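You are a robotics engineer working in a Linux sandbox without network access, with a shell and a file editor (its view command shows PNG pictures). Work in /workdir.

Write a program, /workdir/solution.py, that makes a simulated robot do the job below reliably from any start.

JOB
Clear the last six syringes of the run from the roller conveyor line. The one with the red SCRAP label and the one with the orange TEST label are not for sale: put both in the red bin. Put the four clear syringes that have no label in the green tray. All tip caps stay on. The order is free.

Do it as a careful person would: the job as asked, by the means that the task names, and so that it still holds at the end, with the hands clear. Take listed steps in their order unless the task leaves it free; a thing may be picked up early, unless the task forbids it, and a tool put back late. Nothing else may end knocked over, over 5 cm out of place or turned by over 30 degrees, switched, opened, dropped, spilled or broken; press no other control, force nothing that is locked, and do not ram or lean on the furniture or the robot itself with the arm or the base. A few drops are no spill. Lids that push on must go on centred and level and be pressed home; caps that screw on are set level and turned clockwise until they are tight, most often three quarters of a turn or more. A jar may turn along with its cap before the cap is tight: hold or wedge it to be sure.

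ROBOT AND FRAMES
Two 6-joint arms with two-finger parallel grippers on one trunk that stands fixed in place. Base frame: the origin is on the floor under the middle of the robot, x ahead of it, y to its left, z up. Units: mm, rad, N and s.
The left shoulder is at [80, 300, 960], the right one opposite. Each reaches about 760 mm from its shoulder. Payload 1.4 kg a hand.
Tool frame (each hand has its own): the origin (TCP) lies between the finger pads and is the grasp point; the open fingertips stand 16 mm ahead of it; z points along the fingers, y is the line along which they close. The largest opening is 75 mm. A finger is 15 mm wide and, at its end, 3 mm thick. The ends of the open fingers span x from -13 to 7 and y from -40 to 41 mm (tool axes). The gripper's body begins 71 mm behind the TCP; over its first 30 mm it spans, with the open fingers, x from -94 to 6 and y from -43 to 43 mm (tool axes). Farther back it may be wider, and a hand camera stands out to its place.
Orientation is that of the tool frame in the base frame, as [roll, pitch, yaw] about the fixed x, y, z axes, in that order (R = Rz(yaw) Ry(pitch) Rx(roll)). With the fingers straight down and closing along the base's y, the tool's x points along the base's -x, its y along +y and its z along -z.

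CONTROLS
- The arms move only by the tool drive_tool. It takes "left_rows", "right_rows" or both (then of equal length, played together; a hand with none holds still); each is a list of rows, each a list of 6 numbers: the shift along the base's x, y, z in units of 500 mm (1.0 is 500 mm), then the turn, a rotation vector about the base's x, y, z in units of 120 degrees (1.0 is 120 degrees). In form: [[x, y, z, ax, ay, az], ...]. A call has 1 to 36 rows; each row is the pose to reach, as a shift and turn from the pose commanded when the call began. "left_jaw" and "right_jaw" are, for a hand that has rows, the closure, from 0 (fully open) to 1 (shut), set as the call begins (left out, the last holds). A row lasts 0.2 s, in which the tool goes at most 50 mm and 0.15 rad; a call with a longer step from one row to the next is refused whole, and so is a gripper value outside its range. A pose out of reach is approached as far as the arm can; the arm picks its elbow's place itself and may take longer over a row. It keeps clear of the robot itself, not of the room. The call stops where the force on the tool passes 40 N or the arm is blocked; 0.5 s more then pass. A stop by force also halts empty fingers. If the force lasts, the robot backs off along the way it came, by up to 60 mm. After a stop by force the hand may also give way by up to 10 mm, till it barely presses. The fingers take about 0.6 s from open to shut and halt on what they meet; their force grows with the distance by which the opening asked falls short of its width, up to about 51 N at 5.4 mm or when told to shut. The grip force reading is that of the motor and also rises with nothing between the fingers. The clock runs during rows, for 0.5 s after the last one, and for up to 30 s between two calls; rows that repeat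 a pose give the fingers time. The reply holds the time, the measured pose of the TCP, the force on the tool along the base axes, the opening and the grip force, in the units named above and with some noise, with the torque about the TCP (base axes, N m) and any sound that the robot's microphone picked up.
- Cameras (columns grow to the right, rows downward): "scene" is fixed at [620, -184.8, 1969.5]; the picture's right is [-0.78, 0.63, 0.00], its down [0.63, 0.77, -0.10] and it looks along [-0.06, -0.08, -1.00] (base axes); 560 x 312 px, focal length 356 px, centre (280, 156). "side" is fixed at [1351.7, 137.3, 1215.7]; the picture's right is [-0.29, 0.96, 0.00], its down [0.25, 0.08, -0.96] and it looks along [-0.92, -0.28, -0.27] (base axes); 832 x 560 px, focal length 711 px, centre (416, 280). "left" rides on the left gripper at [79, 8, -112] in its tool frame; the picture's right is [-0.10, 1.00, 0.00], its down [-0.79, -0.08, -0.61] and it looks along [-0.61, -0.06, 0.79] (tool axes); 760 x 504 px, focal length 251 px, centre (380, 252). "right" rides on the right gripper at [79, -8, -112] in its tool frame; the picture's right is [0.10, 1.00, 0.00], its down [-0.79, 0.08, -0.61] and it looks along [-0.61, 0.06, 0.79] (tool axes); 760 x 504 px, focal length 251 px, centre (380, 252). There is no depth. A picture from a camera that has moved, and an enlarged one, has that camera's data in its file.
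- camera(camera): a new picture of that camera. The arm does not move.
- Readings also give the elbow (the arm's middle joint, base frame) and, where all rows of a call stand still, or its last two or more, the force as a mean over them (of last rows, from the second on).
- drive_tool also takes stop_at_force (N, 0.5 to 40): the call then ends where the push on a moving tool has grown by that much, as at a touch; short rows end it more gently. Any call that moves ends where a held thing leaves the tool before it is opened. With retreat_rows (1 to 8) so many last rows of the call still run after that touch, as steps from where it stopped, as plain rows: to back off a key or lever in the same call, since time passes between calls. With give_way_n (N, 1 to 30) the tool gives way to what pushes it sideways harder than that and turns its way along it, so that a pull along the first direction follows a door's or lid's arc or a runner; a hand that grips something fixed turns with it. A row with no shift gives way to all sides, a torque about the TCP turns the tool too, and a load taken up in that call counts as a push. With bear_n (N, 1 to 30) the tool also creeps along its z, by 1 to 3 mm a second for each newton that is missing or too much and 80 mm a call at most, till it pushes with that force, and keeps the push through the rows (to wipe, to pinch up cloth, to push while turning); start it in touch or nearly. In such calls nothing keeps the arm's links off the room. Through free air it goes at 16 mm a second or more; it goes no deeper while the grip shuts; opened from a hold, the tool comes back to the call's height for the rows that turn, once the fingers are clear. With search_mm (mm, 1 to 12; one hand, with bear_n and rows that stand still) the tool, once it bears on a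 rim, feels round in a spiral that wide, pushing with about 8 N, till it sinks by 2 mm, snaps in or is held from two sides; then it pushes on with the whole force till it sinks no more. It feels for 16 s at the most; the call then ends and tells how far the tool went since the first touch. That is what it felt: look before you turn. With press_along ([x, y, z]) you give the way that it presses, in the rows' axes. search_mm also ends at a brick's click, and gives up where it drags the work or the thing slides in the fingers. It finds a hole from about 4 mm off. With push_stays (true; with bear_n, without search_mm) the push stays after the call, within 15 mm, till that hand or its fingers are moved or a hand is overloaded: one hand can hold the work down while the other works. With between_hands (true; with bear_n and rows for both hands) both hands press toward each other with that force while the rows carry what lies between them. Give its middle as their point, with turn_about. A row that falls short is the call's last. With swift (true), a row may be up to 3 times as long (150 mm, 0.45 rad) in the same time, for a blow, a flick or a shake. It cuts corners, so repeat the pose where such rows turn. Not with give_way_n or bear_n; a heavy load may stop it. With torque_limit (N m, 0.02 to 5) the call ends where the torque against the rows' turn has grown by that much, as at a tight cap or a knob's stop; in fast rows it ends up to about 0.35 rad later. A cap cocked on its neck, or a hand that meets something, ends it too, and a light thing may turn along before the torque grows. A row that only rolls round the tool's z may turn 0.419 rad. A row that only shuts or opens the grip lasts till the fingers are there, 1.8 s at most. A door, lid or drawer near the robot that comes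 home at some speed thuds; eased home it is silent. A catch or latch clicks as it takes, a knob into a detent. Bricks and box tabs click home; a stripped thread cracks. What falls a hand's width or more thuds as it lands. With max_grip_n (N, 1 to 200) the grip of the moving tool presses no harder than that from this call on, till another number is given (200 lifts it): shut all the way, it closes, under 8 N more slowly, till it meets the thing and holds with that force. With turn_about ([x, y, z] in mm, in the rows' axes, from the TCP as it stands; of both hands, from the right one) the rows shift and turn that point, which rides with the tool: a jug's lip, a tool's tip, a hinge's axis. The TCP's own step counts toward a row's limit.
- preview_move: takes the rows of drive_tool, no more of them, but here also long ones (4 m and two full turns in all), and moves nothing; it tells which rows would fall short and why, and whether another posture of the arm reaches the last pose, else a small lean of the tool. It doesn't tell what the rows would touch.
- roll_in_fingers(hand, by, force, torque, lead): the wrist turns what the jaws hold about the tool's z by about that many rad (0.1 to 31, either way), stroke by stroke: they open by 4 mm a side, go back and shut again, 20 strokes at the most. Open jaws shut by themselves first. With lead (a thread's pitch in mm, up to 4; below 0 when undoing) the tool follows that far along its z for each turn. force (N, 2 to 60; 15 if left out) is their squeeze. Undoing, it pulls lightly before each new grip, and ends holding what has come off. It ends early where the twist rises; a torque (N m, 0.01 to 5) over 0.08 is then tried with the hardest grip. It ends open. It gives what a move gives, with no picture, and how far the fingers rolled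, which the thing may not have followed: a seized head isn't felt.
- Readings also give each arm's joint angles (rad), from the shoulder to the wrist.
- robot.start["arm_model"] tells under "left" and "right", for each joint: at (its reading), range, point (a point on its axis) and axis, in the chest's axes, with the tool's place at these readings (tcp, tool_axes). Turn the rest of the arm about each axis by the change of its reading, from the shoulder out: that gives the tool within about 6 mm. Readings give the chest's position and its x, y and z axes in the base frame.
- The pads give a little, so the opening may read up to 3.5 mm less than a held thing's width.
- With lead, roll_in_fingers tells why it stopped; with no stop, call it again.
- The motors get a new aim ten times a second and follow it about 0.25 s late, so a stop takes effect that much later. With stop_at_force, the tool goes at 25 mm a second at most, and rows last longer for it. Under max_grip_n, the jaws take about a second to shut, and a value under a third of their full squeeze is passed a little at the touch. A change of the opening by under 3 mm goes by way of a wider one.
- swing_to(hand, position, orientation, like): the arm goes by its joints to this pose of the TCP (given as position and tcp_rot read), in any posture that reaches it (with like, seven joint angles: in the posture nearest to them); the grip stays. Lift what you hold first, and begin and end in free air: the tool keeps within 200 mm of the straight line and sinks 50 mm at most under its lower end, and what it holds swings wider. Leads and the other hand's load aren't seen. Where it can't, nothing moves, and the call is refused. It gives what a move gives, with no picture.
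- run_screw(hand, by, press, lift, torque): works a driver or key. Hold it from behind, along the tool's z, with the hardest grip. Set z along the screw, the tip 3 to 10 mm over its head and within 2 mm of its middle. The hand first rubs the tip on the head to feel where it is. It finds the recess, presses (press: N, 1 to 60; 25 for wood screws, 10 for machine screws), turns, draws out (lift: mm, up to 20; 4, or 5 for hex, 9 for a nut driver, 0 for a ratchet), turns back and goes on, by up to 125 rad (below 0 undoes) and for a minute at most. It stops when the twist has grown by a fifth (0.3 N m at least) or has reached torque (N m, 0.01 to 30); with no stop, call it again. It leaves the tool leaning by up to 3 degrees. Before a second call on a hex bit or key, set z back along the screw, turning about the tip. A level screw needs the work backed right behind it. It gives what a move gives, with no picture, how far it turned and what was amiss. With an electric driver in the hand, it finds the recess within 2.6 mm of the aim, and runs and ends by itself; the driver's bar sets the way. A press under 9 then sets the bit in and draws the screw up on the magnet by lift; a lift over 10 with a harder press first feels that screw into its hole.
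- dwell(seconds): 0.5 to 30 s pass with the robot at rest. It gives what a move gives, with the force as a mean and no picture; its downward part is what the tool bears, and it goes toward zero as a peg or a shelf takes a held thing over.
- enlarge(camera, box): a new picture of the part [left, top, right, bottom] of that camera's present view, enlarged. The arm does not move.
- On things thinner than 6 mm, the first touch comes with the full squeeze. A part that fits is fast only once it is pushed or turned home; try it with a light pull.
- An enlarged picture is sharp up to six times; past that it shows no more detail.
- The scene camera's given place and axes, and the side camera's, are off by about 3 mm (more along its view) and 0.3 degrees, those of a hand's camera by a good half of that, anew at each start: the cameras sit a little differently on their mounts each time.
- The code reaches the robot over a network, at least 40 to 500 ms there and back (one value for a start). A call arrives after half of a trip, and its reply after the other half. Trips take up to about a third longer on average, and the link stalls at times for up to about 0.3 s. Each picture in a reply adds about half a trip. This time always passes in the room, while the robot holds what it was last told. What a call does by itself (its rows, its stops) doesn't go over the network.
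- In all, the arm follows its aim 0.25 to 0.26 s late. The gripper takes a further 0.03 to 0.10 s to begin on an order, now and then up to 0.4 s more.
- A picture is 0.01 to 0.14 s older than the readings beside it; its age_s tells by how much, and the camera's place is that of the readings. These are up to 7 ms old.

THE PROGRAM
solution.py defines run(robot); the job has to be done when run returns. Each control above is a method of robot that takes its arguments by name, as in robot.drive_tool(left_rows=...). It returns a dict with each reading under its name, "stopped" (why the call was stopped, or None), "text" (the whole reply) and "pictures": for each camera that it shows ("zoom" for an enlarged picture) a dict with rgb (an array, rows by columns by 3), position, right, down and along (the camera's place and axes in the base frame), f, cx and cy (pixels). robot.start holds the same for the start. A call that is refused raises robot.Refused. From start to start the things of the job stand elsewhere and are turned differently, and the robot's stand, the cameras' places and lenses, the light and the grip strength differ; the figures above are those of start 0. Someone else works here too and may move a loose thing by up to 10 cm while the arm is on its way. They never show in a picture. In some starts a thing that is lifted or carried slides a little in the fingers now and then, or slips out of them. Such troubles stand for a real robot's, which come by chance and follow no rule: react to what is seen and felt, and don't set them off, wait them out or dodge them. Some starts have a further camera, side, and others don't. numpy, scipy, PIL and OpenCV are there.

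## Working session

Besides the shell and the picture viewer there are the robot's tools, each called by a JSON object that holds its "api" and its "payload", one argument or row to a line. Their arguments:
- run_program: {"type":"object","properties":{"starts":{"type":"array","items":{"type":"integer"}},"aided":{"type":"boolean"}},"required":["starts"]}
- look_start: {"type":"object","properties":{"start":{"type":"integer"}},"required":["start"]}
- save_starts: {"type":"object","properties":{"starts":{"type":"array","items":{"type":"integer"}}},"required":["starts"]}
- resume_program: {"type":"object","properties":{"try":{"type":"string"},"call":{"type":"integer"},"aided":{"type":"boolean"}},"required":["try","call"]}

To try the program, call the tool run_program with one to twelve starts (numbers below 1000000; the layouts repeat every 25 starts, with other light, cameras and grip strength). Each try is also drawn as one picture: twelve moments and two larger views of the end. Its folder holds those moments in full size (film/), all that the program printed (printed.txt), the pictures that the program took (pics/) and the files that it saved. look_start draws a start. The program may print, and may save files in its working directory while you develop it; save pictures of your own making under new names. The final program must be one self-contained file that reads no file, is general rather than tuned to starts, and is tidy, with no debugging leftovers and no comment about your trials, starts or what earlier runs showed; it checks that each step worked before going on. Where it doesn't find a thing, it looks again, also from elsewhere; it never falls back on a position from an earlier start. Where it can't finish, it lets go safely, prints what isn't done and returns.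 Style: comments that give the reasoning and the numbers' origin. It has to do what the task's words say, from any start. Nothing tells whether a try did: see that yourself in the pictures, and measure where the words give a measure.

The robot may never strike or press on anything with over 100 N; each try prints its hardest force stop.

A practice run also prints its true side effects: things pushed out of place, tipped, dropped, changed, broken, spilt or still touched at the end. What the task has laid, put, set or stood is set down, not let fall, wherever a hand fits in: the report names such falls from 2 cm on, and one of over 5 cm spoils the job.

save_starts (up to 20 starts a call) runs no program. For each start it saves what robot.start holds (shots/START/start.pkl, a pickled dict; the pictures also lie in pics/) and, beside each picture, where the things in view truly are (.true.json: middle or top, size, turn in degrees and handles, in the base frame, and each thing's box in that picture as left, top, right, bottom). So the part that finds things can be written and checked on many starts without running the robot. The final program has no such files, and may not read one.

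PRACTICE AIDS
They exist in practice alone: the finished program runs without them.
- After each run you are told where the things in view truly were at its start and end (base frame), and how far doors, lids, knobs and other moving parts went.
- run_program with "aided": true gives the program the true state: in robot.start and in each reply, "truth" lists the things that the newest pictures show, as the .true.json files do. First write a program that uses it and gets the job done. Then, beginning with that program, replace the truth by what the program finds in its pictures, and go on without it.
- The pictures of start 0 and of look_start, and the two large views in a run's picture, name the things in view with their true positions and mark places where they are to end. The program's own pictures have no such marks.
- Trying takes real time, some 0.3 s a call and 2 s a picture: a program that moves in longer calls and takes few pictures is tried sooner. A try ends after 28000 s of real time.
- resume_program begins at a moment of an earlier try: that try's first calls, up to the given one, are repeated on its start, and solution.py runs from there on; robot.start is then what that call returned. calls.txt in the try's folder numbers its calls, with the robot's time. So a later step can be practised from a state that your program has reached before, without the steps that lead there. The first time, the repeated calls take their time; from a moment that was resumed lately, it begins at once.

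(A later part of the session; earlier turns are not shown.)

{"api": "run_program", "payload": {
  "starts": [508701,442681,195845,126997,60184,994086,520932,167762,886288,963890,220525,962339]
}}

```text
start 508701: the program ran to its end; ended at 285 s after 212 calls; force stops 0; side effects: none; picture: runs/053_start508701/film.png
truly, at the start (base frame, mm): syringe middle [521.0, -568.0, 890.0], turned 0.0 degrees; syringe tray middle [636.0, -345.0, 870.0], turned 179.0 degrees; syringe middle [394.0, -567.0, 890.0], turned 0.0 degrees; syringe middle [331.0, -566.0, 890.0], turned 0.0 degrees; syringe middle [267.0, -567.0, 890.0], turned 0.0 degrees; test syringe middle [458.0, -563.0, 890.0], turned 180.0 degrees; reject bin middle [635.0, -175.0, 897.0], turned 90.0 degrees; scrap syringe middle [204.0, -563.0, 890.0], turned 180.0 degrees; syringe plunger middle [204.0, -584.0, 890.0], slid to -0.0 (shut 0.0, open 66.0); tip cap middle [203.0, -497.0, 890.0], turned 180.0 degrees; syringe plunger middle [267.0, -588.0, 890.0], slid to 0.0 (shut 0.0, open 66.0); tip cap middle [267.0, -501.0, 891.0], turned 0.0 degrees; syringe plunger middle [331.0, -587.0, 890.0], slid to 0.0 (shut 0.0, open 66.0); tip cap middle [331.0, -500.0, 891.0], turned 0.0 degrees; roller chain middle [346.0, -560.0, 879.0], slid to -0.0 (shut -4.0, open 36.0); syringe plunger middle [394.0, -588.0, 890.0], slid to -0.0 (shut 0.0, open 66.0)
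truly, at the end (base frame, mm): syringe middle [588.0, -333.0, 875.0], turned 179.0 degrees; syringe tray middle [636.0, -345.0, 870.0], turned 179.0 degrees; syringe middle [659.0, -339.0, 875.0], turned 174.0 degrees; syringe middle [624.0, -357.0, 875.0], turned -3.0 degrees; syringe middle [688.0, -358.0, 875.0], turned 1.0 degrees; test syringe middle [650.0, -155.0, 875.0], turned -96.0 degrees; reject bin middle [635.0, -175.0, 897.0], turned 90.0 degrees; scrap syringe middle [647.0, -202.0, 875.0], turned -85.0 degrees; tip cap middle [585.0, -146.0, 872.0], turned -95.0 degrees; tip cap middle [581.0, -209.0, 872.0], turned -85.0 degrees
truly, parts that move: syringe plunger slides from 0 (shut) to 66 (open) mm: -0 at the start, -0 to -0 on the way, 0 at the end; roller chain slides from -4 (shut) to 36 (open) mm: -0 at the start, -0 to -0 on the way, -0 at the end; speed dial turns from 0 (shut) to 100 (open) degrees: 50 at the start, 50 to 50 on the way, 50 at the end; conveyor emergency stop slides from 0 (shut) to 8 (open) mm: 0 at the start, 0 to 0 on the way, 0 at the end
Done: 4 of 4 syringes seen in the green tray.
Done: 2 of 2 syringes seen in the red bin.

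start 442681: the program ran to its end; ended at 325 s after 215 calls; force stops 0; side effects: none; picture: runs/053_start442681/film.png
truly, at the start (base frame, mm): syringe middle [471.0, -568.0, 890.0], turned 0.0 degrees; syringe tray middle [568.0, -341.0, 870.0], turned 2.0 degrees; syringe middle [344.0, -567.0, 890.0], turned 0.0 degrees; syringe middle [281.0, -566.0, 890.0], turned 0.0 degrees; syringe middle [217.0, -567.0, 890.0], turned 0.0 degrees; test syringe middle [408.0, -563.0, 890.0], turned 180.0 degrees; reject bin middle [585.0, -175.0, 897.0], turned 90.0 degrees; scrap syringe middle [154.0, -563.0, 890.0], turned 180.0 degrees; tip cap middle [153.0, -497.0, 890.0], turned 180.0 degrees; syringe plunger middle [154.0, -584.0, 890.0], slid to -0.0 (shut 0.0, open 66.0); tip cap middle [217.0, -501.0, 891.0], turned 0.0 degrees; syringe plunger middle [217.0, -588.0, 890.0], slid to 0.0 (shut 0.0, open 66.0); tip cap middle [281.0, -500.0, 891.0], turned 0.0 degrees; syringe plunger middle [281.0, -587.0, 890.0], slid to 0.0 (shut 0.0, open 66.0); roller chain middle [296.0, -560.0, 879.0], slid to -0.0 (shut -4.0, open 36.0); tip cap middle [344.0, -501.0, 891.0], turned 0.0 degrees
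truly, at the end (base frame, mm): syringe middle [556.0, -351.0, 875.0], turned 3.0 degrees; syringe tray middle [568.0, -341.0, 870.0], turned 2.0 degrees; syringe middle [522.0, -332.0, 875.0], turned 180.0 degrees; syringe middle [614.0, -351.0, 875.0], turned -1.0 degrees; syringe middle [587.0, -331.0, 875.0], turned -179.0 degrees; test syringe middle [600.0, -150.0, 875.0], turned -89.0 degrees; reject bin middle [585.0, -175.0, 897.0], turned 90.0 degrees; scrap syringe middle [601.0, -191.0, 875.0], turned -96.0 degrees; tip cap middle [534.0, -150.0, 872.0], turned -89.0 degrees; tip cap middle [536.0, -184.0, 872.0], turned -96.0 degrees; syringe plunger middle [521.0, -311.0, 876.0], slid to 0.0 (shut 0.0, open 66.0); tip cap middle [553.0, -285.0, 872.0], turned 3.0 degrees; syringe plunger middle [621.0, -150.0, 876.0], slid to -0.0 (shut 0.0, open 66.0); sponge middle [680.0, -20.0, 876.0]; syringe plunger middle [622.0, -193.0, 876.0], slid to -0.0 (shut 0.0, open 66.0); syringe plunger middle [587.0, -310.0, 876.0], slid to 0.0 (shut 0.0, open 66.0)
truly, parts that move: syringe plunger slides from 0 (shut) to 66 (open) mm: -0 at the start, -0 to -0 on the way, 0 at the end; roller chain slides from -4 (shut) to 36 (open) mm: -0 at the start, -0 to -0 on the way, -0 at the end; speed dial turns from 0 (shut) to 100 (open) degrees: 50 at the start, 50 to 50 on the way, 50 at the end; conveyor emergency stop slides from 0 (shut) to 8 (open) mm: 0 at the start, 0 to 0 on the way, 0 at the end
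Done: 4 of 4 syringes seen in the green tray.
Done: 2 of 2 syringes seen in the red bin.

start 195845: the program ran to its end; ended at 360 s after 216 calls; force stops 0; side effects: none; picture: runs/053_start195845/film.png
truly, at the start (base frame, mm): syringe middle [521.0, -568.0, 890.0], turned 0.0 degrees; syringe tray middle [625.0, -343.0, 870.0], turned 179.0 degrees; syringe middle [394.0, -567.0, 890.0], turned 0.0 degrees; syringe middle [331.0, -566.0, 890.0], turned 0.0 degrees; syringe middle [267.0, -567.0, 890.0], turned 0.0 degrees; test syringe middle [458.0, -563.0, 890.0], turned 180.0 degrees; reject bin middle [635.0, -175.0, 897.0], turned 90.0 degrees; scrap syringe middle [204.0, -563.0, 890.0], turned 180.0 degrees; tip cap middle [203.0, -497.0, 890.0], turned 180.0 degrees; syringe plunger middle [204.0, -584.0, 890.0], slid to -0.0 (shut 0.0, open 66.0); tip cap middle [267.0, -501.0, 891.0], turned 0.0 degrees; syringe plunger middle [267.0, -588.0, 890.0], slid to 0.0 (shut 0.0, open 66.0); tip cap middle [331.0, -500.0, 891.0], turned 0.0 degrees; syringe plunger middle [331.0, -587.0, 890.0], slid to 0.0 (shut 0.0, open 66.0); roller chain middle [346.0, -560.0, 879.0], slid to -0.0 (shut -4.0, open 36.0); tip cap middle [394.0, -501.0, 891.0], turned 0.0 degrees
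truly, at the end (base frame, mm): syringe middle [613.0, -334.0, 875.0], turned 180.0 degrees; syringe tray middle [624.0, -343.0, 870.0], turned 179.0 degrees; syringe middle [575.0, -352.0, 875.0], turned -2.0 degrees; syringe middle [674.0, -335.0, 875.0], turned 163.0 degrees; syringe middle [646.0, -353.0, 875.0], turned 2.0 degrees; test syringe middle [647.0, -166.0, 875.0], turned -88.0 degrees; reject bin middle [635.0, -175.0, 897.0], turned 90.0 degrees; scrap syringe middle [649.0, -207.0, 875.0], turned -91.0 degrees; tip cap middle [581.0, -166.0, 872.0], turned -88.0 degrees; tip cap middle [583.0, -206.0, 872.0], turned -91.0 degrees; tip cap middle [577.0, -286.0, 872.0], turned -2.0 degrees
truly, parts that move: syringe plunger slides from 0 (shut) to 66 (open) mm: -0 at the start, -0 to -0 on the way, 0 at the end; roller chain slides from -4 (shut) to 36 (open) mm: -0 at the start, -0 to -0 on the way, -0 at the end; speed dial turns from 0 (shut) to 100 (open) degrees: 50 at the start, 50 to 50 on the way, 50 at the end; conveyor emergency stop slides from 0 (shut) to 8 (open) mm: 0 at the start, 0 to 0 on the way, 0 at the end
Done: 4 of 4 syringes seen in the green tray.
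Done: 2 of 2 syringes seen in the red bin.

start 126997: the program ran to its end; ended at 308 s after 215 calls; force stops 0; side effects: none; picture: runs/053_start126997/film.png
truly, at the start (base frame, mm): syringe middle [521.0, -568.0, 890.0], turned 0.0 degrees; syringe tray middle [600.0, -331.0, 870.0], turned -168.0 degrees; syringe middle [394.0, -567.0, 890.0], turned 0.0 degrees; syringe middle [331.0, -566.0, 890.0], turned 0.0 degrees; syringe middle [267.0, -567.0, 890.0], turned 0.0 degrees; test syringe middle [458.0, -563.0, 890.0], turned 180.0 degrees; reject bin middle [586.0, -118.0, 897.0], turned -175.0 degrees; scrap syringe middle [204.0, -563.0, 890.0], turned 180.0 degrees; tip cap middle [203.0, -497.0, 890.0], turned 180.0 degrees; syringe plunger middle [204.0, -584.0, 890.0], slid to -0.0 (shut 0.0, open 66.0); tip cap middle [267.0, -501.0, 891.0], turned 0.0 degrees; syringe plunger middle [267.0, -588.0, 890.0], slid to 0.0 (shut 0.0, open 66.0); tip cap middle [331.0, -500.0, 891.0], turned 0.0 degrees; syringe plunger middle [331.0, -587.0, 890.0], slid to 0.0 (shut 0.0, open 66.0); roller chain middle [346.0, -560.0, 879.0], slid to -0.0 (shut -4.0, open 36.0); tip cap middle [394.0, -501.0, 891.0], turned 0.0 degrees
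truly, at the end (base frame, mm): syringe middle [552.0, -354.0, 875.0], turned 13.0 degrees; syringe tray middle [600.0, -331.0, 870.0], turned -168.0 degrees; syringe middle [585.0, -341.0, 875.0], turned 12.0 degrees; syringe middle [620.0, -334.0, 875.0], turned 12.0 degrees; syringe middle [646.0, -314.0, 875.0], turned -170.0 degrees; test syringe middle [613.0, -103.0, 875.0], turned 7.0 degrees; reject bin middle [586.0, -118.0, 897.0], turned -174.0 degrees; scrap syringe middle [579.0, -127.0, 875.0], turned -175.0 degrees; syringe plunger middle [580.0, -148.0, 876.0], slid to 0.0 (shut 0.0, open 66.0); tip cap middle [576.0, -61.0, 872.0], turned -175.0 degrees; tip cap middle [542.0, -288.0, 872.0], turned 13.0 degrees; tip cap middle [571.0, -277.0, 872.0], turned 12.0 degrees; syringe plunger middle [611.0, -82.0, 876.0], slid to -0.0 (shut 0.0, open 66.0); tip cap middle [622.0, -168.0, 872.0], turned 7.0 degrees; tip cap middle [603.0, -270.0, 872.0], turned 12.0 degrees; syringe plunger middle [555.0, -374.0, 876.0], slid to -0.0 (shut 0.0, open 66.0)
truly, parts that move: syringe plunger slides from 0 (shut) to 66 (open) mm: -0 at the start, -0 to -0 on the way, -0 at the end; roller chain slides from -4 (shut) to 36 (open) mm: -0 at the start, -0 to -0 on the way, -0 at the end; conveyor emergency stop slides from 0 (shut) to 8 (open) mm: 0 at the start, 0 to 0 on the way, 0 at the end; speed dial turns from 0 (shut) to 100 (open) degrees: 50 at the start, 50 to 50 on the way, 50 at the end
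Done: 4 of 4 syringes seen in the green tray.
Done: 2 of 2 syringes seen in the red bin.

start 60184: the program ran to its end; ended at 358 s after 205 calls; force stops 0; side effects: none; picture: runs/053_start60184/film.png
truly, at the start (base frame, mm): syringe middle [521.0, -618.0, 890.0], turned 0.0 degrees; syringe tray middle [619.0, -377.0, 870.0], turned -109.0 degrees; syringe middle [394.0, -617.0, 890.0], turned 0.0 degrees; syringe middle [331.0, -616.0, 890.0], turned 0.0 degrees; syringe middle [267.0, -617.0, 890.0], turned 0.0 degrees; test syringe middle [458.0, -613.0, 890.0], turned 180.0 degrees; reject bin middle [599.0, -142.0, 897.0], turned -176.0 degrees; scrap syringe middle [204.0, -613.0, 890.0], turned 180.0 degrees; tip cap middle [203.0, -547.0, 890.0], turned 180.0 degrees; syringe plunger middle [204.0, -634.0, 890.0], slid to -0.0 (shut 0.0, open 66.0); tip cap middle [267.0, -551.0, 891.0], turned 0.0 degrees; syringe plunger middle [267.0, -638.0, 890.0], slid to 0.0 (shut 0.0, open 66.0); tip cap middle [331.0, -550.0, 891.0], turned 0.0 degrees; syringe plunger middle [331.0, -637.0, 890.0], slid to 0.0 (shut 0.0, open 66.0); roller chain middle [346.0, -610.0, 879.0], slid to -0.0 (shut -4.0, open 36.0); tip cap middle [394.0, -551.0, 891.0], turned 0.0 degrees
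truly, at the end (base frame, mm): syringe middle [633.0, -362.0, 875.0], turned 73.0 degrees; syringe tray middle [619.0, -377.0, 870.0], turned -109.0 degrees; syringe middle [623.0, -395.0, 875.0], turned 70.0 degrees; syringe middle [608.0, -430.0, 875.0], turned 69.0 degrees; syringe middle [645.0, -336.0, 875.0], turned 72.0 degrees; test syringe middle [635.0, -126.0, 875.0], turned 11.0 degrees; reject bin middle [599.0, -142.0, 897.0], turned -176.0 degrees; scrap syringe middle [612.0, -129.0, 875.0], turned 15.0 degrees; syringe plunger middle [607.0, -108.0, 876.0], slid to -0.0 (shut 0.0, open 66.0); syringe plunger middle [631.0, -105.0, 876.0], slid to -0.0 (shut 0.0, open 66.0); tip cap middle [583.0, -314.0, 872.0], turned 72.0 degrees
truly, parts that move: syringe plunger slides from 0 (shut) to 66 (open) mm: -0 at the start, -0 to -0 on the way, -0 at the end; roller chain slides from -4 (shut) to 36 (open) mm: -0 at the start, -0 to -0 on the way, -0 at the end; conveyor emergency stop slides from 0 (shut) to 8 (open) mm: 0 at the start, 0 to 0 on the way, 0 at the end; speed dial turns from 0 (shut) to 100 (open) degrees: 50 at the start, 50 to 50 on the way, 50 at the end
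Done: 4 of 4 syringes seen in the green tray.
Done: 2 of 2 syringes seen in the red bin.

start 994086: the program ran to its end; ended at 357 s after 209 calls; force stops 0; side effects: none; picture: runs/053_start994086/film.png
truly, at the start (base frame, mm): syringe middle [471.0, -618.0, 890.0], turned 0.0 degrees; syringe tray middle [576.0, -397.0, 870.0], turned -81.0 degrees; syringe middle [344.0, -617.0, 890.0], turned 0.0 degrees; syringe middle [281.0, -616.0, 890.0], turned 0.0 degrees; syringe middle [217.0, -617.0, 890.0], turned 0.0 degrees; test syringe middle [408.0, -613.0, 890.0], turned 180.0 degrees; reject bin middle [533.0, -199.0, 897.0], turned 5.0 degrees; scrap syringe middle [154.0, -613.0, 890.0], turned 180.0 degrees; tip cap middle [153.0, -547.0, 890.0], turned 180.0 degrees; tip cap middle [217.0, -551.0, 891.0], turned 0.0 degrees; syringe plunger middle [154.0, -634.0, 890.0], slid to -0.0 (shut 0.0, open 66.0); syringe plunger middle [217.0, -638.0, 890.0], slid to 0.0 (shut 0.0, open 66.0); tip cap middle [281.0, -550.0, 891.0], turned 0.0 degrees; syringe plunger middle [281.0, -637.0, 890.0], slid to 0.0 (shut 0.0, open 66.0); roller chain middle [296.0, -610.0, 879.0], slid to -0.0 (shut -4.0, open 36.0); tip cap middle [344.0, -551.0, 891.0], turned 0.0 degrees
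truly, at the end (base frame, mm): syringe middle [587.0, -412.0, 875.0], turned 101.0 degrees; syringe tray middle [576.0, -397.0, 870.0], turned -81.0 degrees; syringe middle [579.0, -376.0, 875.0], turned 96.0 degrees; syringe middle [592.0, -442.0, 875.0], turned 88.0 degrees; syringe middle [576.0, -348.0, 875.0], turned 101.0 degrees; test syringe middle [561.0, -186.0, 875.0], turned 4.0 degrees; reject bin middle [533.0, -199.0, 897.0], turned 5.0 degrees; scrap syringe middle [515.0, -212.0, 875.0], turned -6.0 degrees; tip cap middle [514.0, -146.0, 872.0], turned -7.0 degrees; syringe plunger middle [559.0, -165.0, 876.0], slid to 0.0 (shut 0.0, open 66.0); tip cap middle [567.0, -251.0, 872.0], turned 4.0 degrees; tip cap middle [511.0, -358.0, 872.0], turned 101.0 degrees; tip cap middle [514.0, -388.0, 872.0], turned 96.0 degrees
truly, parts that move: syringe plunger slides from 0 (shut) to 66 (open) mm: -0 at the start, -0 to -0 on the way, 0 at the end; roller chain slides from -4 (shut) to 36 (open) mm: -0 at the start, -0 to -0 on the way, -0 at the end; speed dial turns from 0 (shut) to 100 (open) degrees: 50 at the start, 50 to 50 on the way, 50 at the end; conveyor emergency stop slides from 0 (shut) to 8 (open) mm: 0 at the start, 0 to 0 on the way, 0 at the end
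Done: 4 of 4 syringes seen in the green tray.
Done: 2 of 2 syringes seen in the red bin.

start 520932: the program ran to its end; ended at 361 s after 220 calls; force stops 0; side effects: none; picture: runs/053_start520932/film.png
truly, at the start (base frame, mm): syringe middle [471.0, -568.0, 890.0], turned 0.0 degrees; syringe tray middle [585.0, -330.0, 870.0], turned 90.0 degrees; syringe middle [344.0, -567.0, 890.0], turned 0.0 degrees; syringe middle [281.0, -566.0, 890.0], turned 0.0 degrees; syringe middle [217.0, -567.0, 890.0], turned 0.0 degrees; test syringe middle [408.0, -563.0, 890.0], turned 180.0 degrees; reject bin middle [567.0, -170.0, 897.0], turned 98.0 degrees; scrap syringe middle [154.0, -563.0, 890.0], turned 180.0 degrees; tip cap middle [153.0, -497.0, 890.0], turned 180.0 degrees; syringe plunger middle [154.0, -584.0, 890.0], slid to -0.0 (shut 0.0, open 66.0); tip cap middle [217.0, -501.0, 891.0], turned 0.0 degrees; syringe plunger middle [217.0, -588.0, 890.0], slid to 0.0 (shut 0.0, open 66.0); tip cap middle [281.0, -500.0, 891.0], turned 0.0 degrees; syringe plunger middle [281.0, -587.0, 890.0], slid to 0.0 (shut 0.0, open 66.0); roller chain middle [296.0, -560.0, 879.0], slid to -0.0 (shut -4.0, open 36.0); tip cap middle [344.0, -501.0, 891.0], turned 0.0 degrees
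truly, at the end (base frame, mm): syringe middle [594.0, -307.0, 875.0], turned 90.0 degrees; syringe tray middle [585.0, -331.0, 870.0], turned 90.0 degrees; syringe middle [593.0, -346.0, 875.0], turned 88.0 degrees; syringe middle [594.0, -384.0, 875.0], turned 88.0 degrees; syringe middle [592.0, -281.0, 875.0], turned 92.0 degrees; test syringe middle [576.0, -146.0, 875.0], turned -73.0 degrees; reject bin middle [567.0, -170.0, 897.0], turned 98.0 degrees; scrap syringe middle [583.0, -176.0, 875.0], turned -82.0 degrees; tip cap middle [510.0, -155.0, 872.0], turned -73.0 degrees; tip cap middle [517.0, -185.0, 872.0], turned -82.0 degrees; tip cap middle [526.0, -282.0, 872.0], turned 92.0 degrees; tip cap middle [528.0, -308.0, 872.0], turned 90.0 degrees; syringe plunger middle [597.0, -143.0, 876.0], slid to 0.0 (shut 0.0, open 66.0); syringe plunger middle [603.0, -173.0, 876.0], slid to 0.0 (shut 0.0, open 66.0); tip cap middle [527.0, -346.0, 872.0], turned 88.0 degrees; sponge middle [680.0, -20.0, 876.0]
truly, parts that move: syringe plunger slides from 0 (shut) to 66 (open) mm: -0 at the start, -0 to -0 on the way, 0 at the end; roller chain slides from -4 (shut) to 36 (open) mm: -0 at the start, -0 to -0 on the way, -0 at the end; conveyor emergency stop slides from 0 (shut) to 8 (open) mm: 0 at the start, 0 to 0 on the way, 0 at the end; speed dial turns from 0 (shut) to 100 (open) degrees: 50 at the start, 50 to 50 on the way, 50 at the end
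Done: 4 of 4 syringes seen in the green tray.
Done: 2 of 2 syringes seen in the red bin.

start 167762: the program ran to its end; ended at 293 s after 216 calls; force stops 0; side effects: none; picture: runs/053_start167762/film.png
truly, at the start (base frame, mm): syringe middle [521.0, -568.0, 890.0], turned 0.0 degrees; syringe tray middle [628.0, -348.0, 872.0], turned -105.0 degrees; syringe middle [394.0, -567.0, 890.0], turned 0.0 degrees; syringe middle [331.0, -566.0, 890.0], turned 0.0 degrees; syringe middle [267.0, -567.0, 890.0], turned 0.0 degrees; test syringe middle [458.0, -563.0, 890.0], turned 180.0 degrees; reject bin middle [635.0, -175.0, 897.0], turned 90.0 degrees; scrap syringe middle [204.0, -563.0, 890.0], turned 180.0 degrees; syringe plunger middle [204.0, -584.0, 890.0], slid to -0.0 (shut 0.0, open 66.0); tip cap middle [203.0, -497.0, 890.0], turned 180.0 degrees; tip cap middle [267.0, -501.0, 891.0], turned 0.0 degrees; syringe plunger middle [267.0, -588.0, 890.0], slid to 0.0 (shut 0.0, open 66.0); tip cap middle [331.0, -500.0, 891.0], turned 0.0 degrees; syringe plunger middle [331.0, -587.0, 890.0], slid to 0.0 (shut 0.0, open 66.0); roller chain middle [346.0, -560.0, 879.0], slid to -0.0 (shut -4.0, open 36.0); tip cap middle [394.0, -501.0, 891.0], turned 0.0 degrees
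truly, at the end (base frame, mm): syringe middle [645.0, -330.0, 876.0], turned 75.0 degrees; syringe tray middle [628.0, -348.0, 872.0], turned -105.0 degrees; syringe middle [632.0, -362.0, 877.0], turned 65.0 degrees; syringe middle [620.0, -402.0, 878.0], turned 72.0 degrees; syringe middle [652.0, -298.0, 875.0], turned 75.0 degrees; test syringe middle [645.0, -170.0, 875.0], turned -83.0 degrees; reject bin middle [635.0, -176.0, 897.0], turned 90.0 degrees; scrap syringe middle [651.0, -207.0, 875.0], turned -90.0 degrees; tip cap middle [579.0, -170.0, 872.0], turned -83.0 degrees; tip cap middle [585.0, -208.0, 872.0], turned -90.0 degrees; tip cap middle [588.0, -280.0, 873.0], turned 75.0 degrees; tip cap middle [581.0, -312.0, 873.0], turned 75.0 degrees
truly, parts that move: syringe plunger slides from 0 (shut) to 66 (open) mm: -0 at the start, -0 to -0 on the way, -0 at the end; roller chain slides from -4 (shut) to 36 (open) mm: -0 at the start, -0 to -0 on the way, -0 at the end; speed dial turns from 0 (shut) to 100 (open) degrees: 50 at the start, 50 to 50 on the way, 50 at the end; conveyor emergency stop slides from 0 (shut) to 8 (open) mm: 0 at the start, 0 to 0 on the way, 0 at the end
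Done: 4 of 4 syringes seen in the green tray.
Done: 2 of 2 syringes seen in the red bin.

start 886288: the program ran to its end; ended at 387 s after 281 calls; force stops 0; side effects: none; picture: runs/053_start886288/film.png
truly, at the start (base frame, mm): syringe middle [770.0, -316.0, 890.0], turned 45.0 degrees; syringe tray middle [659.0, -92.0, 870.0], turned 135.0 degrees; syringe middle [680.0, -405.0, 890.0], turned 45.0 degrees; syringe middle [634.0, -450.0, 890.0], turned 45.0 degrees; syringe middle [589.0, -495.0, 890.0], turned 45.0 degrees; test syringe middle [722.0, -357.0, 890.0], turned -135.0 degrees; reject bin middle [497.0, 47.0, 897.0], turned -145.0 degrees; scrap syringe middle [542.0, -537.0, 890.0], turned -135.0 degrees; sponge middle [530.0, 219.0, 876.0]; tip cap middle [543.0, -448.0, 891.0], turned 45.0 degrees; tip cap middle [495.0, -490.0, 890.0], turned -135.0 degrees; tip cap middle [587.0, -403.0, 891.0], turned 45.0 degrees; tip cap middle [633.0, -359.0, 891.0], turned 45.0 degrees; tip cap middle [675.0, -311.0, 890.0], turned -135.0 degrees; roller chain middle [641.0, -434.0, 879.0], slid to -0.0 (shut -4.0, open 36.0); syringe plunger middle [604.0, -510.0, 890.0], slid to 0.0 (shut 0.0, open 66.0)
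truly, at the end (base frame, mm): syringe middle [630.0, -49.0, 875.0], turned 138.0 degrees; syringe tray middle [659.0, -92.0, 870.0], turned 135.0 degrees; syringe middle [653.0, -71.0, 875.0], turned 132.0 degrees; syringe middle [676.0, -95.0, 875.0], turned -22.0 degrees; syringe middle [699.0, -119.0, 875.0], turned 135.0 degrees; test syringe middle [488.0, 54.0, 875.0], turned 36.0 degrees; reject bin middle [496.0, 47.0, 897.0], turned -145.0 degrees; scrap syringe middle [517.0, 74.0, 875.0], turned 33.0 degrees; sponge middle [530.0, 219.0, 876.0]; syringe plunger middle [505.0, 92.0, 876.0], slid to -0.0 (shut 0.0, open 66.0); syringe plunger middle [475.0, 71.0, 876.0], slid to 0.0 (shut 0.0, open 66.0); tip cap middle [554.0, 20.0, 872.0], turned 33.0 degrees; tip cap middle [528.0, 2.0, 872.0], turned 36.0 degrees; kitchen scale middle [746.0, 350.0, 869.0], turned 135.0 degrees; kitchen scale tare button middle [768.0, 450.0, 879.0], slid to -0.0 (shut 0.0, open 2.0); tip cap middle [586.0, -98.0, 872.0], turned 138.0 degrees
truly, parts that move: roller chain slides from -4 (shut) to 36 (open) mm: -0 at the start, -0 to -0 on the way, -0 at the end; syringe plunger slides from 0 (shut) to 66 (open) mm: 0 at the start, 0 to 0 on the way, 0 at the end; kitchen scale tare button slides from 0 (shut) to 2 (open) mm: -0 at the start, -0 to -0 on the way, -0 at the end; conveyor emergency stop slides from 0 (shut) to 8 (open) mm: 0 at the start, 0 to 0 on the way, 0 at the end
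Done: 4 of 4 syringes seen in the green tray.
Done: 2 of 2 syringes seen in the red bin.

start 963890: the program ran to its end; ended at 333 s after 209 calls; force stops 0; side effects: none; picture: runs/053_start963890/film.png
truly, at the start (base frame, mm): syringe middle [471.0, -568.0, 890.0], turned 0.0 degrees; syringe tray middle [575.0, -343.0, 870.0], turned 103.0 degrees; syringe middle [344.0, -567.0, 890.0], turned 0.0 degrees; syringe middle [281.0, -566.0, 890.0], turned 0.0 degrees; syringe middle [217.0, -567.0, 890.0], turned 0.0 degrees; test syringe middle [408.0, -563.0, 890.0], turned 180.0 degrees; reject bin middle [572.0, -168.0, 897.0], turned -96.0 degrees; scrap syringe middle [154.0, -563.0, 890.0], turned 180.0 degrees; tip cap middle [153.0, -497.0, 890.0], turned 180.0 degrees; syringe plunger middle [154.0, -584.0, 890.0], slid to -0.0 (shut 0.0, open 66.0); tip cap middle [217.0, -501.0, 891.0], turned 0.0 degrees; syringe plunger middle [217.0, -588.0, 890.0], slid to 0.0 (shut 0.0, open 66.0); tip cap middle [281.0, -500.0, 891.0], turned 0.0 degrees; syringe plunger middle [281.0, -587.0, 890.0], slid to 0.0 (shut 0.0, open 66.0); roller chain middle [296.0, -560.0, 879.0], slid to -0.0 (shut -4.0, open 36.0); tip cap middle [344.0, -501.0, 891.0], turned 0.0 degrees
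truly, at the end (base frame, mm): syringe middle [588.0, -357.0, 875.0], turned 104.0 degrees; syringe tray middle [575.0, -343.0, 870.0], turned 103.0 degrees; syringe middle [579.0, -325.0, 875.0], turned 102.0 degrees; syringe middle [575.0, -297.0, 875.0], turned 68.0 degrees; syringe middle [595.0, -393.0, 875.0], turned 105.0 degrees; test syringe middle [593.0, -137.0, 875.0], turned -93.0 degrees; reject bin middle [572.0, -168.0, 897.0], turned -96.0 degrees; scrap syringe middle [583.0, -188.0, 875.0], turned -95.0 degrees; tip cap middle [518.0, -179.0, 872.0], turned -95.0 degrees; tip cap middle [527.0, -131.0, 872.0], turned -93.0 degrees; tip cap middle [511.0, -311.0, 872.0], turned 68.0 degrees; tip cap middle [514.0, -341.0, 872.0], turned 102.0 degrees; syringe plunger middle [604.0, -191.0, 876.0], slid to -0.0 (shut 0.0, open 66.0); syringe plunger middle [614.0, -139.0, 876.0], slid to -0.0 (shut 0.0, open 66.0); tip cap middle [524.0, -372.0, 872.0], turned 104.0 degrees; sponge middle [680.0, -20.0, 876.0]
truly, parts that move: syringe plunger slides from 0 (shut) to 66 (open) mm: -0 at the start, -0 to -0 on the way, -0 at the end; roller chain slides from -4 (shut) to 36 (open) mm: -0 at the start, -0 to -0 on the way, -0 at the end; conveyor emergency stop slides from 0 (shut) to 8 (open) mm: 0 at the start, 0 to 0 on the way, 0 at the end; speed dial turns from 0 (shut) to 100 (open) degrees: 50 at the start, 50 to 50 on the way, 50 at the end
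Done: 4 of 4 syringes seen in the green tray.
Done: 2 of 2 syringes seen in the red bin.

start 220525: the program ran to its end; ended at 405 s after 251 calls; force stops 0; side effects: none; picture: runs/053_start220525/film.png
truly, at the start (base frame, mm): syringe middle [770.0, -316.0, 890.0], turned 45.0 degrees; syringe tray middle [683.0, -89.0, 872.0], turned 115.0 degrees; syringe middle [680.0, -405.0, 890.0], turned 45.0 degrees; syringe middle [634.0, -450.0, 890.0], turned 45.0 degrees; syringe middle [589.0, -495.0, 890.0], turned 45.0 degrees; test syringe middle [722.0, -357.0, 890.0], turned -135.0 degrees; reject bin middle [573.0, 42.0, 897.0], turned 135.0 degrees; scrap syringe middle [542.0, -537.0, 890.0], turned -135.0 degrees; sponge middle [530.0, 219.0, 876.0]; tip cap middle [543.0, -448.0, 891.0], turned 45.0 degrees; tip cap middle [495.0, -490.0, 890.0], turned -135.0 degrees; tip cap middle [587.0, -403.0, 891.0], turned 45.0 degrees; tip cap middle [633.0, -359.0, 891.0], turned 45.0 degrees; tip cap middle [675.0, -311.0, 890.0], turned -135.0 degrees; roller chain middle [641.0, -434.0, 879.0], slid to -0.0 (shut -4.0, open 36.0); syringe plunger middle [604.0, -510.0, 890.0], slid to 0.0 (shut 0.0, open 66.0)
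truly, at the end (base frame, mm): syringe middle [668.0, -42.0, 875.0], turned 116.0 degrees; syringe tray middle [684.0, -90.0, 872.0], turned 115.0 degrees; syringe middle [683.0, -65.0, 876.0], turned 110.0 degrees; syringe middle [696.0, -96.0, 877.0], turned 106.0 degrees; syringe middle [714.0, -125.0, 877.0], turned 115.0 degrees; test syringe middle [561.0, 69.0, 875.0], turned -42.0 degrees; reject bin middle [572.0, 45.0, 897.0], turned 135.0 degrees; scrap syringe middle [585.0, 47.0, 875.0], turned -45.0 degrees; sponge middle [530.0, 219.0, 876.0]; syringe plunger middle [576.0, 84.0, 876.0], slid to 0.0 (shut 0.0, open 66.0); tip cap middle [515.0, 22.0, 872.0], turned -42.0 degrees; syringe plunger middle [600.0, 62.0, 876.0], slid to -0.0 (shut 0.0, open 66.0); tip cap middle [538.0, 1.0, 872.0], turned -45.0 degrees; kitchen scale middle [746.0, 350.0, 869.0], turned 135.0 degrees; tip cap middle [609.0, -71.0, 873.0], turned 116.0 degrees; batch card middle [760.0, 60.0, 860.0], turned 139.0 degrees
truly, parts that move: roller chain slides from -4 (shut) to 36 (open) mm: -0 at the start, -0 to -0 on the way, -0 at the end; syringe plunger slides from 0 (shut) to 66 (open) mm: 0 at the start, 0 to 0 on the way, -0 at the end; conveyor emergency stop slides from 0 (shut) to 8 (open) mm: 0 at the start, 0 to 0 on the way, 0 at the end
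Done: 4 of 4 syringes seen in the green tray.
Done: 2 of 2 syringes seen in the red bin.

start 962339: the program ran to its end; ended at 345 s after 216 calls; force stops 0; side effects: none; picture: runs/053_start962339/film.png
truly, at the start (base frame, mm): syringe middle [521.0, -568.0, 890.0], turned 0.0 degrees; syringe tray middle [606.0, -355.0, 870.0], turned -85.0 degrees; syringe middle [394.0, -567.0, 890.0], turned 0.0 degrees; syringe middle [331.0, -566.0, 890.0], turned 0.0 degrees; syringe middle [267.0, -567.0, 890.0], turned 0.0 degrees; test syringe middle [458.0, -563.0, 890.0], turned 180.0 degrees; reject bin middle [605.0, -140.0, 897.0], turned -179.0 degrees; scrap syringe middle [204.0, -563.0, 890.0], turned 180.0 degrees; syringe plunger middle [204.0, -584.0, 890.0], slid to -0.0 (shut 0.0, open 66.0); tip cap middle [203.0, -497.0, 890.0], turned 180.0 degrees; tip cap middle [267.0, -501.0, 891.0], turned 0.0 degrees; syringe plunger middle [267.0, -588.0, 890.0], slid to 0.0 (shut 0.0, open 66.0); tip cap middle [331.0, -500.0, 891.0], turned 0.0 degrees; syringe plunger middle [331.0, -587.0, 890.0], slid to 0.0 (shut 0.0, open 66.0); roller chain middle [346.0, -560.0, 879.0], slid to -0.0 (shut -4.0, open 36.0); tip cap middle [394.0, -501.0, 891.0], turned 0.0 degrees
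truly, at the end (base frame, mm): syringe middle [617.0, -370.0, 875.0], turned 96.0 degrees; syringe tray middle [606.0, -355.0, 870.0], turned -85.0 degrees; syringe middle [612.0, -337.0, 875.0], turned 93.0 degrees; syringe middle [607.0, -305.0, 875.0], turned 90.0 degrees; syringe middle [620.0, -400.0, 875.0], turned 97.0 degrees; test syringe middle [648.0, -131.0, 875.0], turned 153.0 degrees; reject bin middle [605.0, -140.0, 897.0], turned -179.0 degrees; scrap syringe middle [620.0, -128.0, 875.0], turned 11.0 degrees; tip cap middle [542.0, -311.0, 872.0], turned 90.0 degrees; syringe plunger middle [615.0, -107.0, 876.0], slid to -0.0 (shut 0.0, open 66.0); tip cap middle [546.0, -343.0, 872.0], turned 93.0 degrees
truly, parts that move: syringe plunger slides from 0 (shut) to 66 (open) mm: -0 at the start, -0 to -0 on the way, -0 at the end; roller chain slides from -4 (shut) to 36 (open) mm: -0 at the start, -0 to -0 on the way, -0 at the end; conveyor emergency stop slides from 0 (shut) to 8 (open) mm: 0 at the start, 0 to 0 on the way, 0 at the end
Done: 4 of 4 syringes seen in the green tray.
Done: 2 of 2 syringes seen in the red bin.
```

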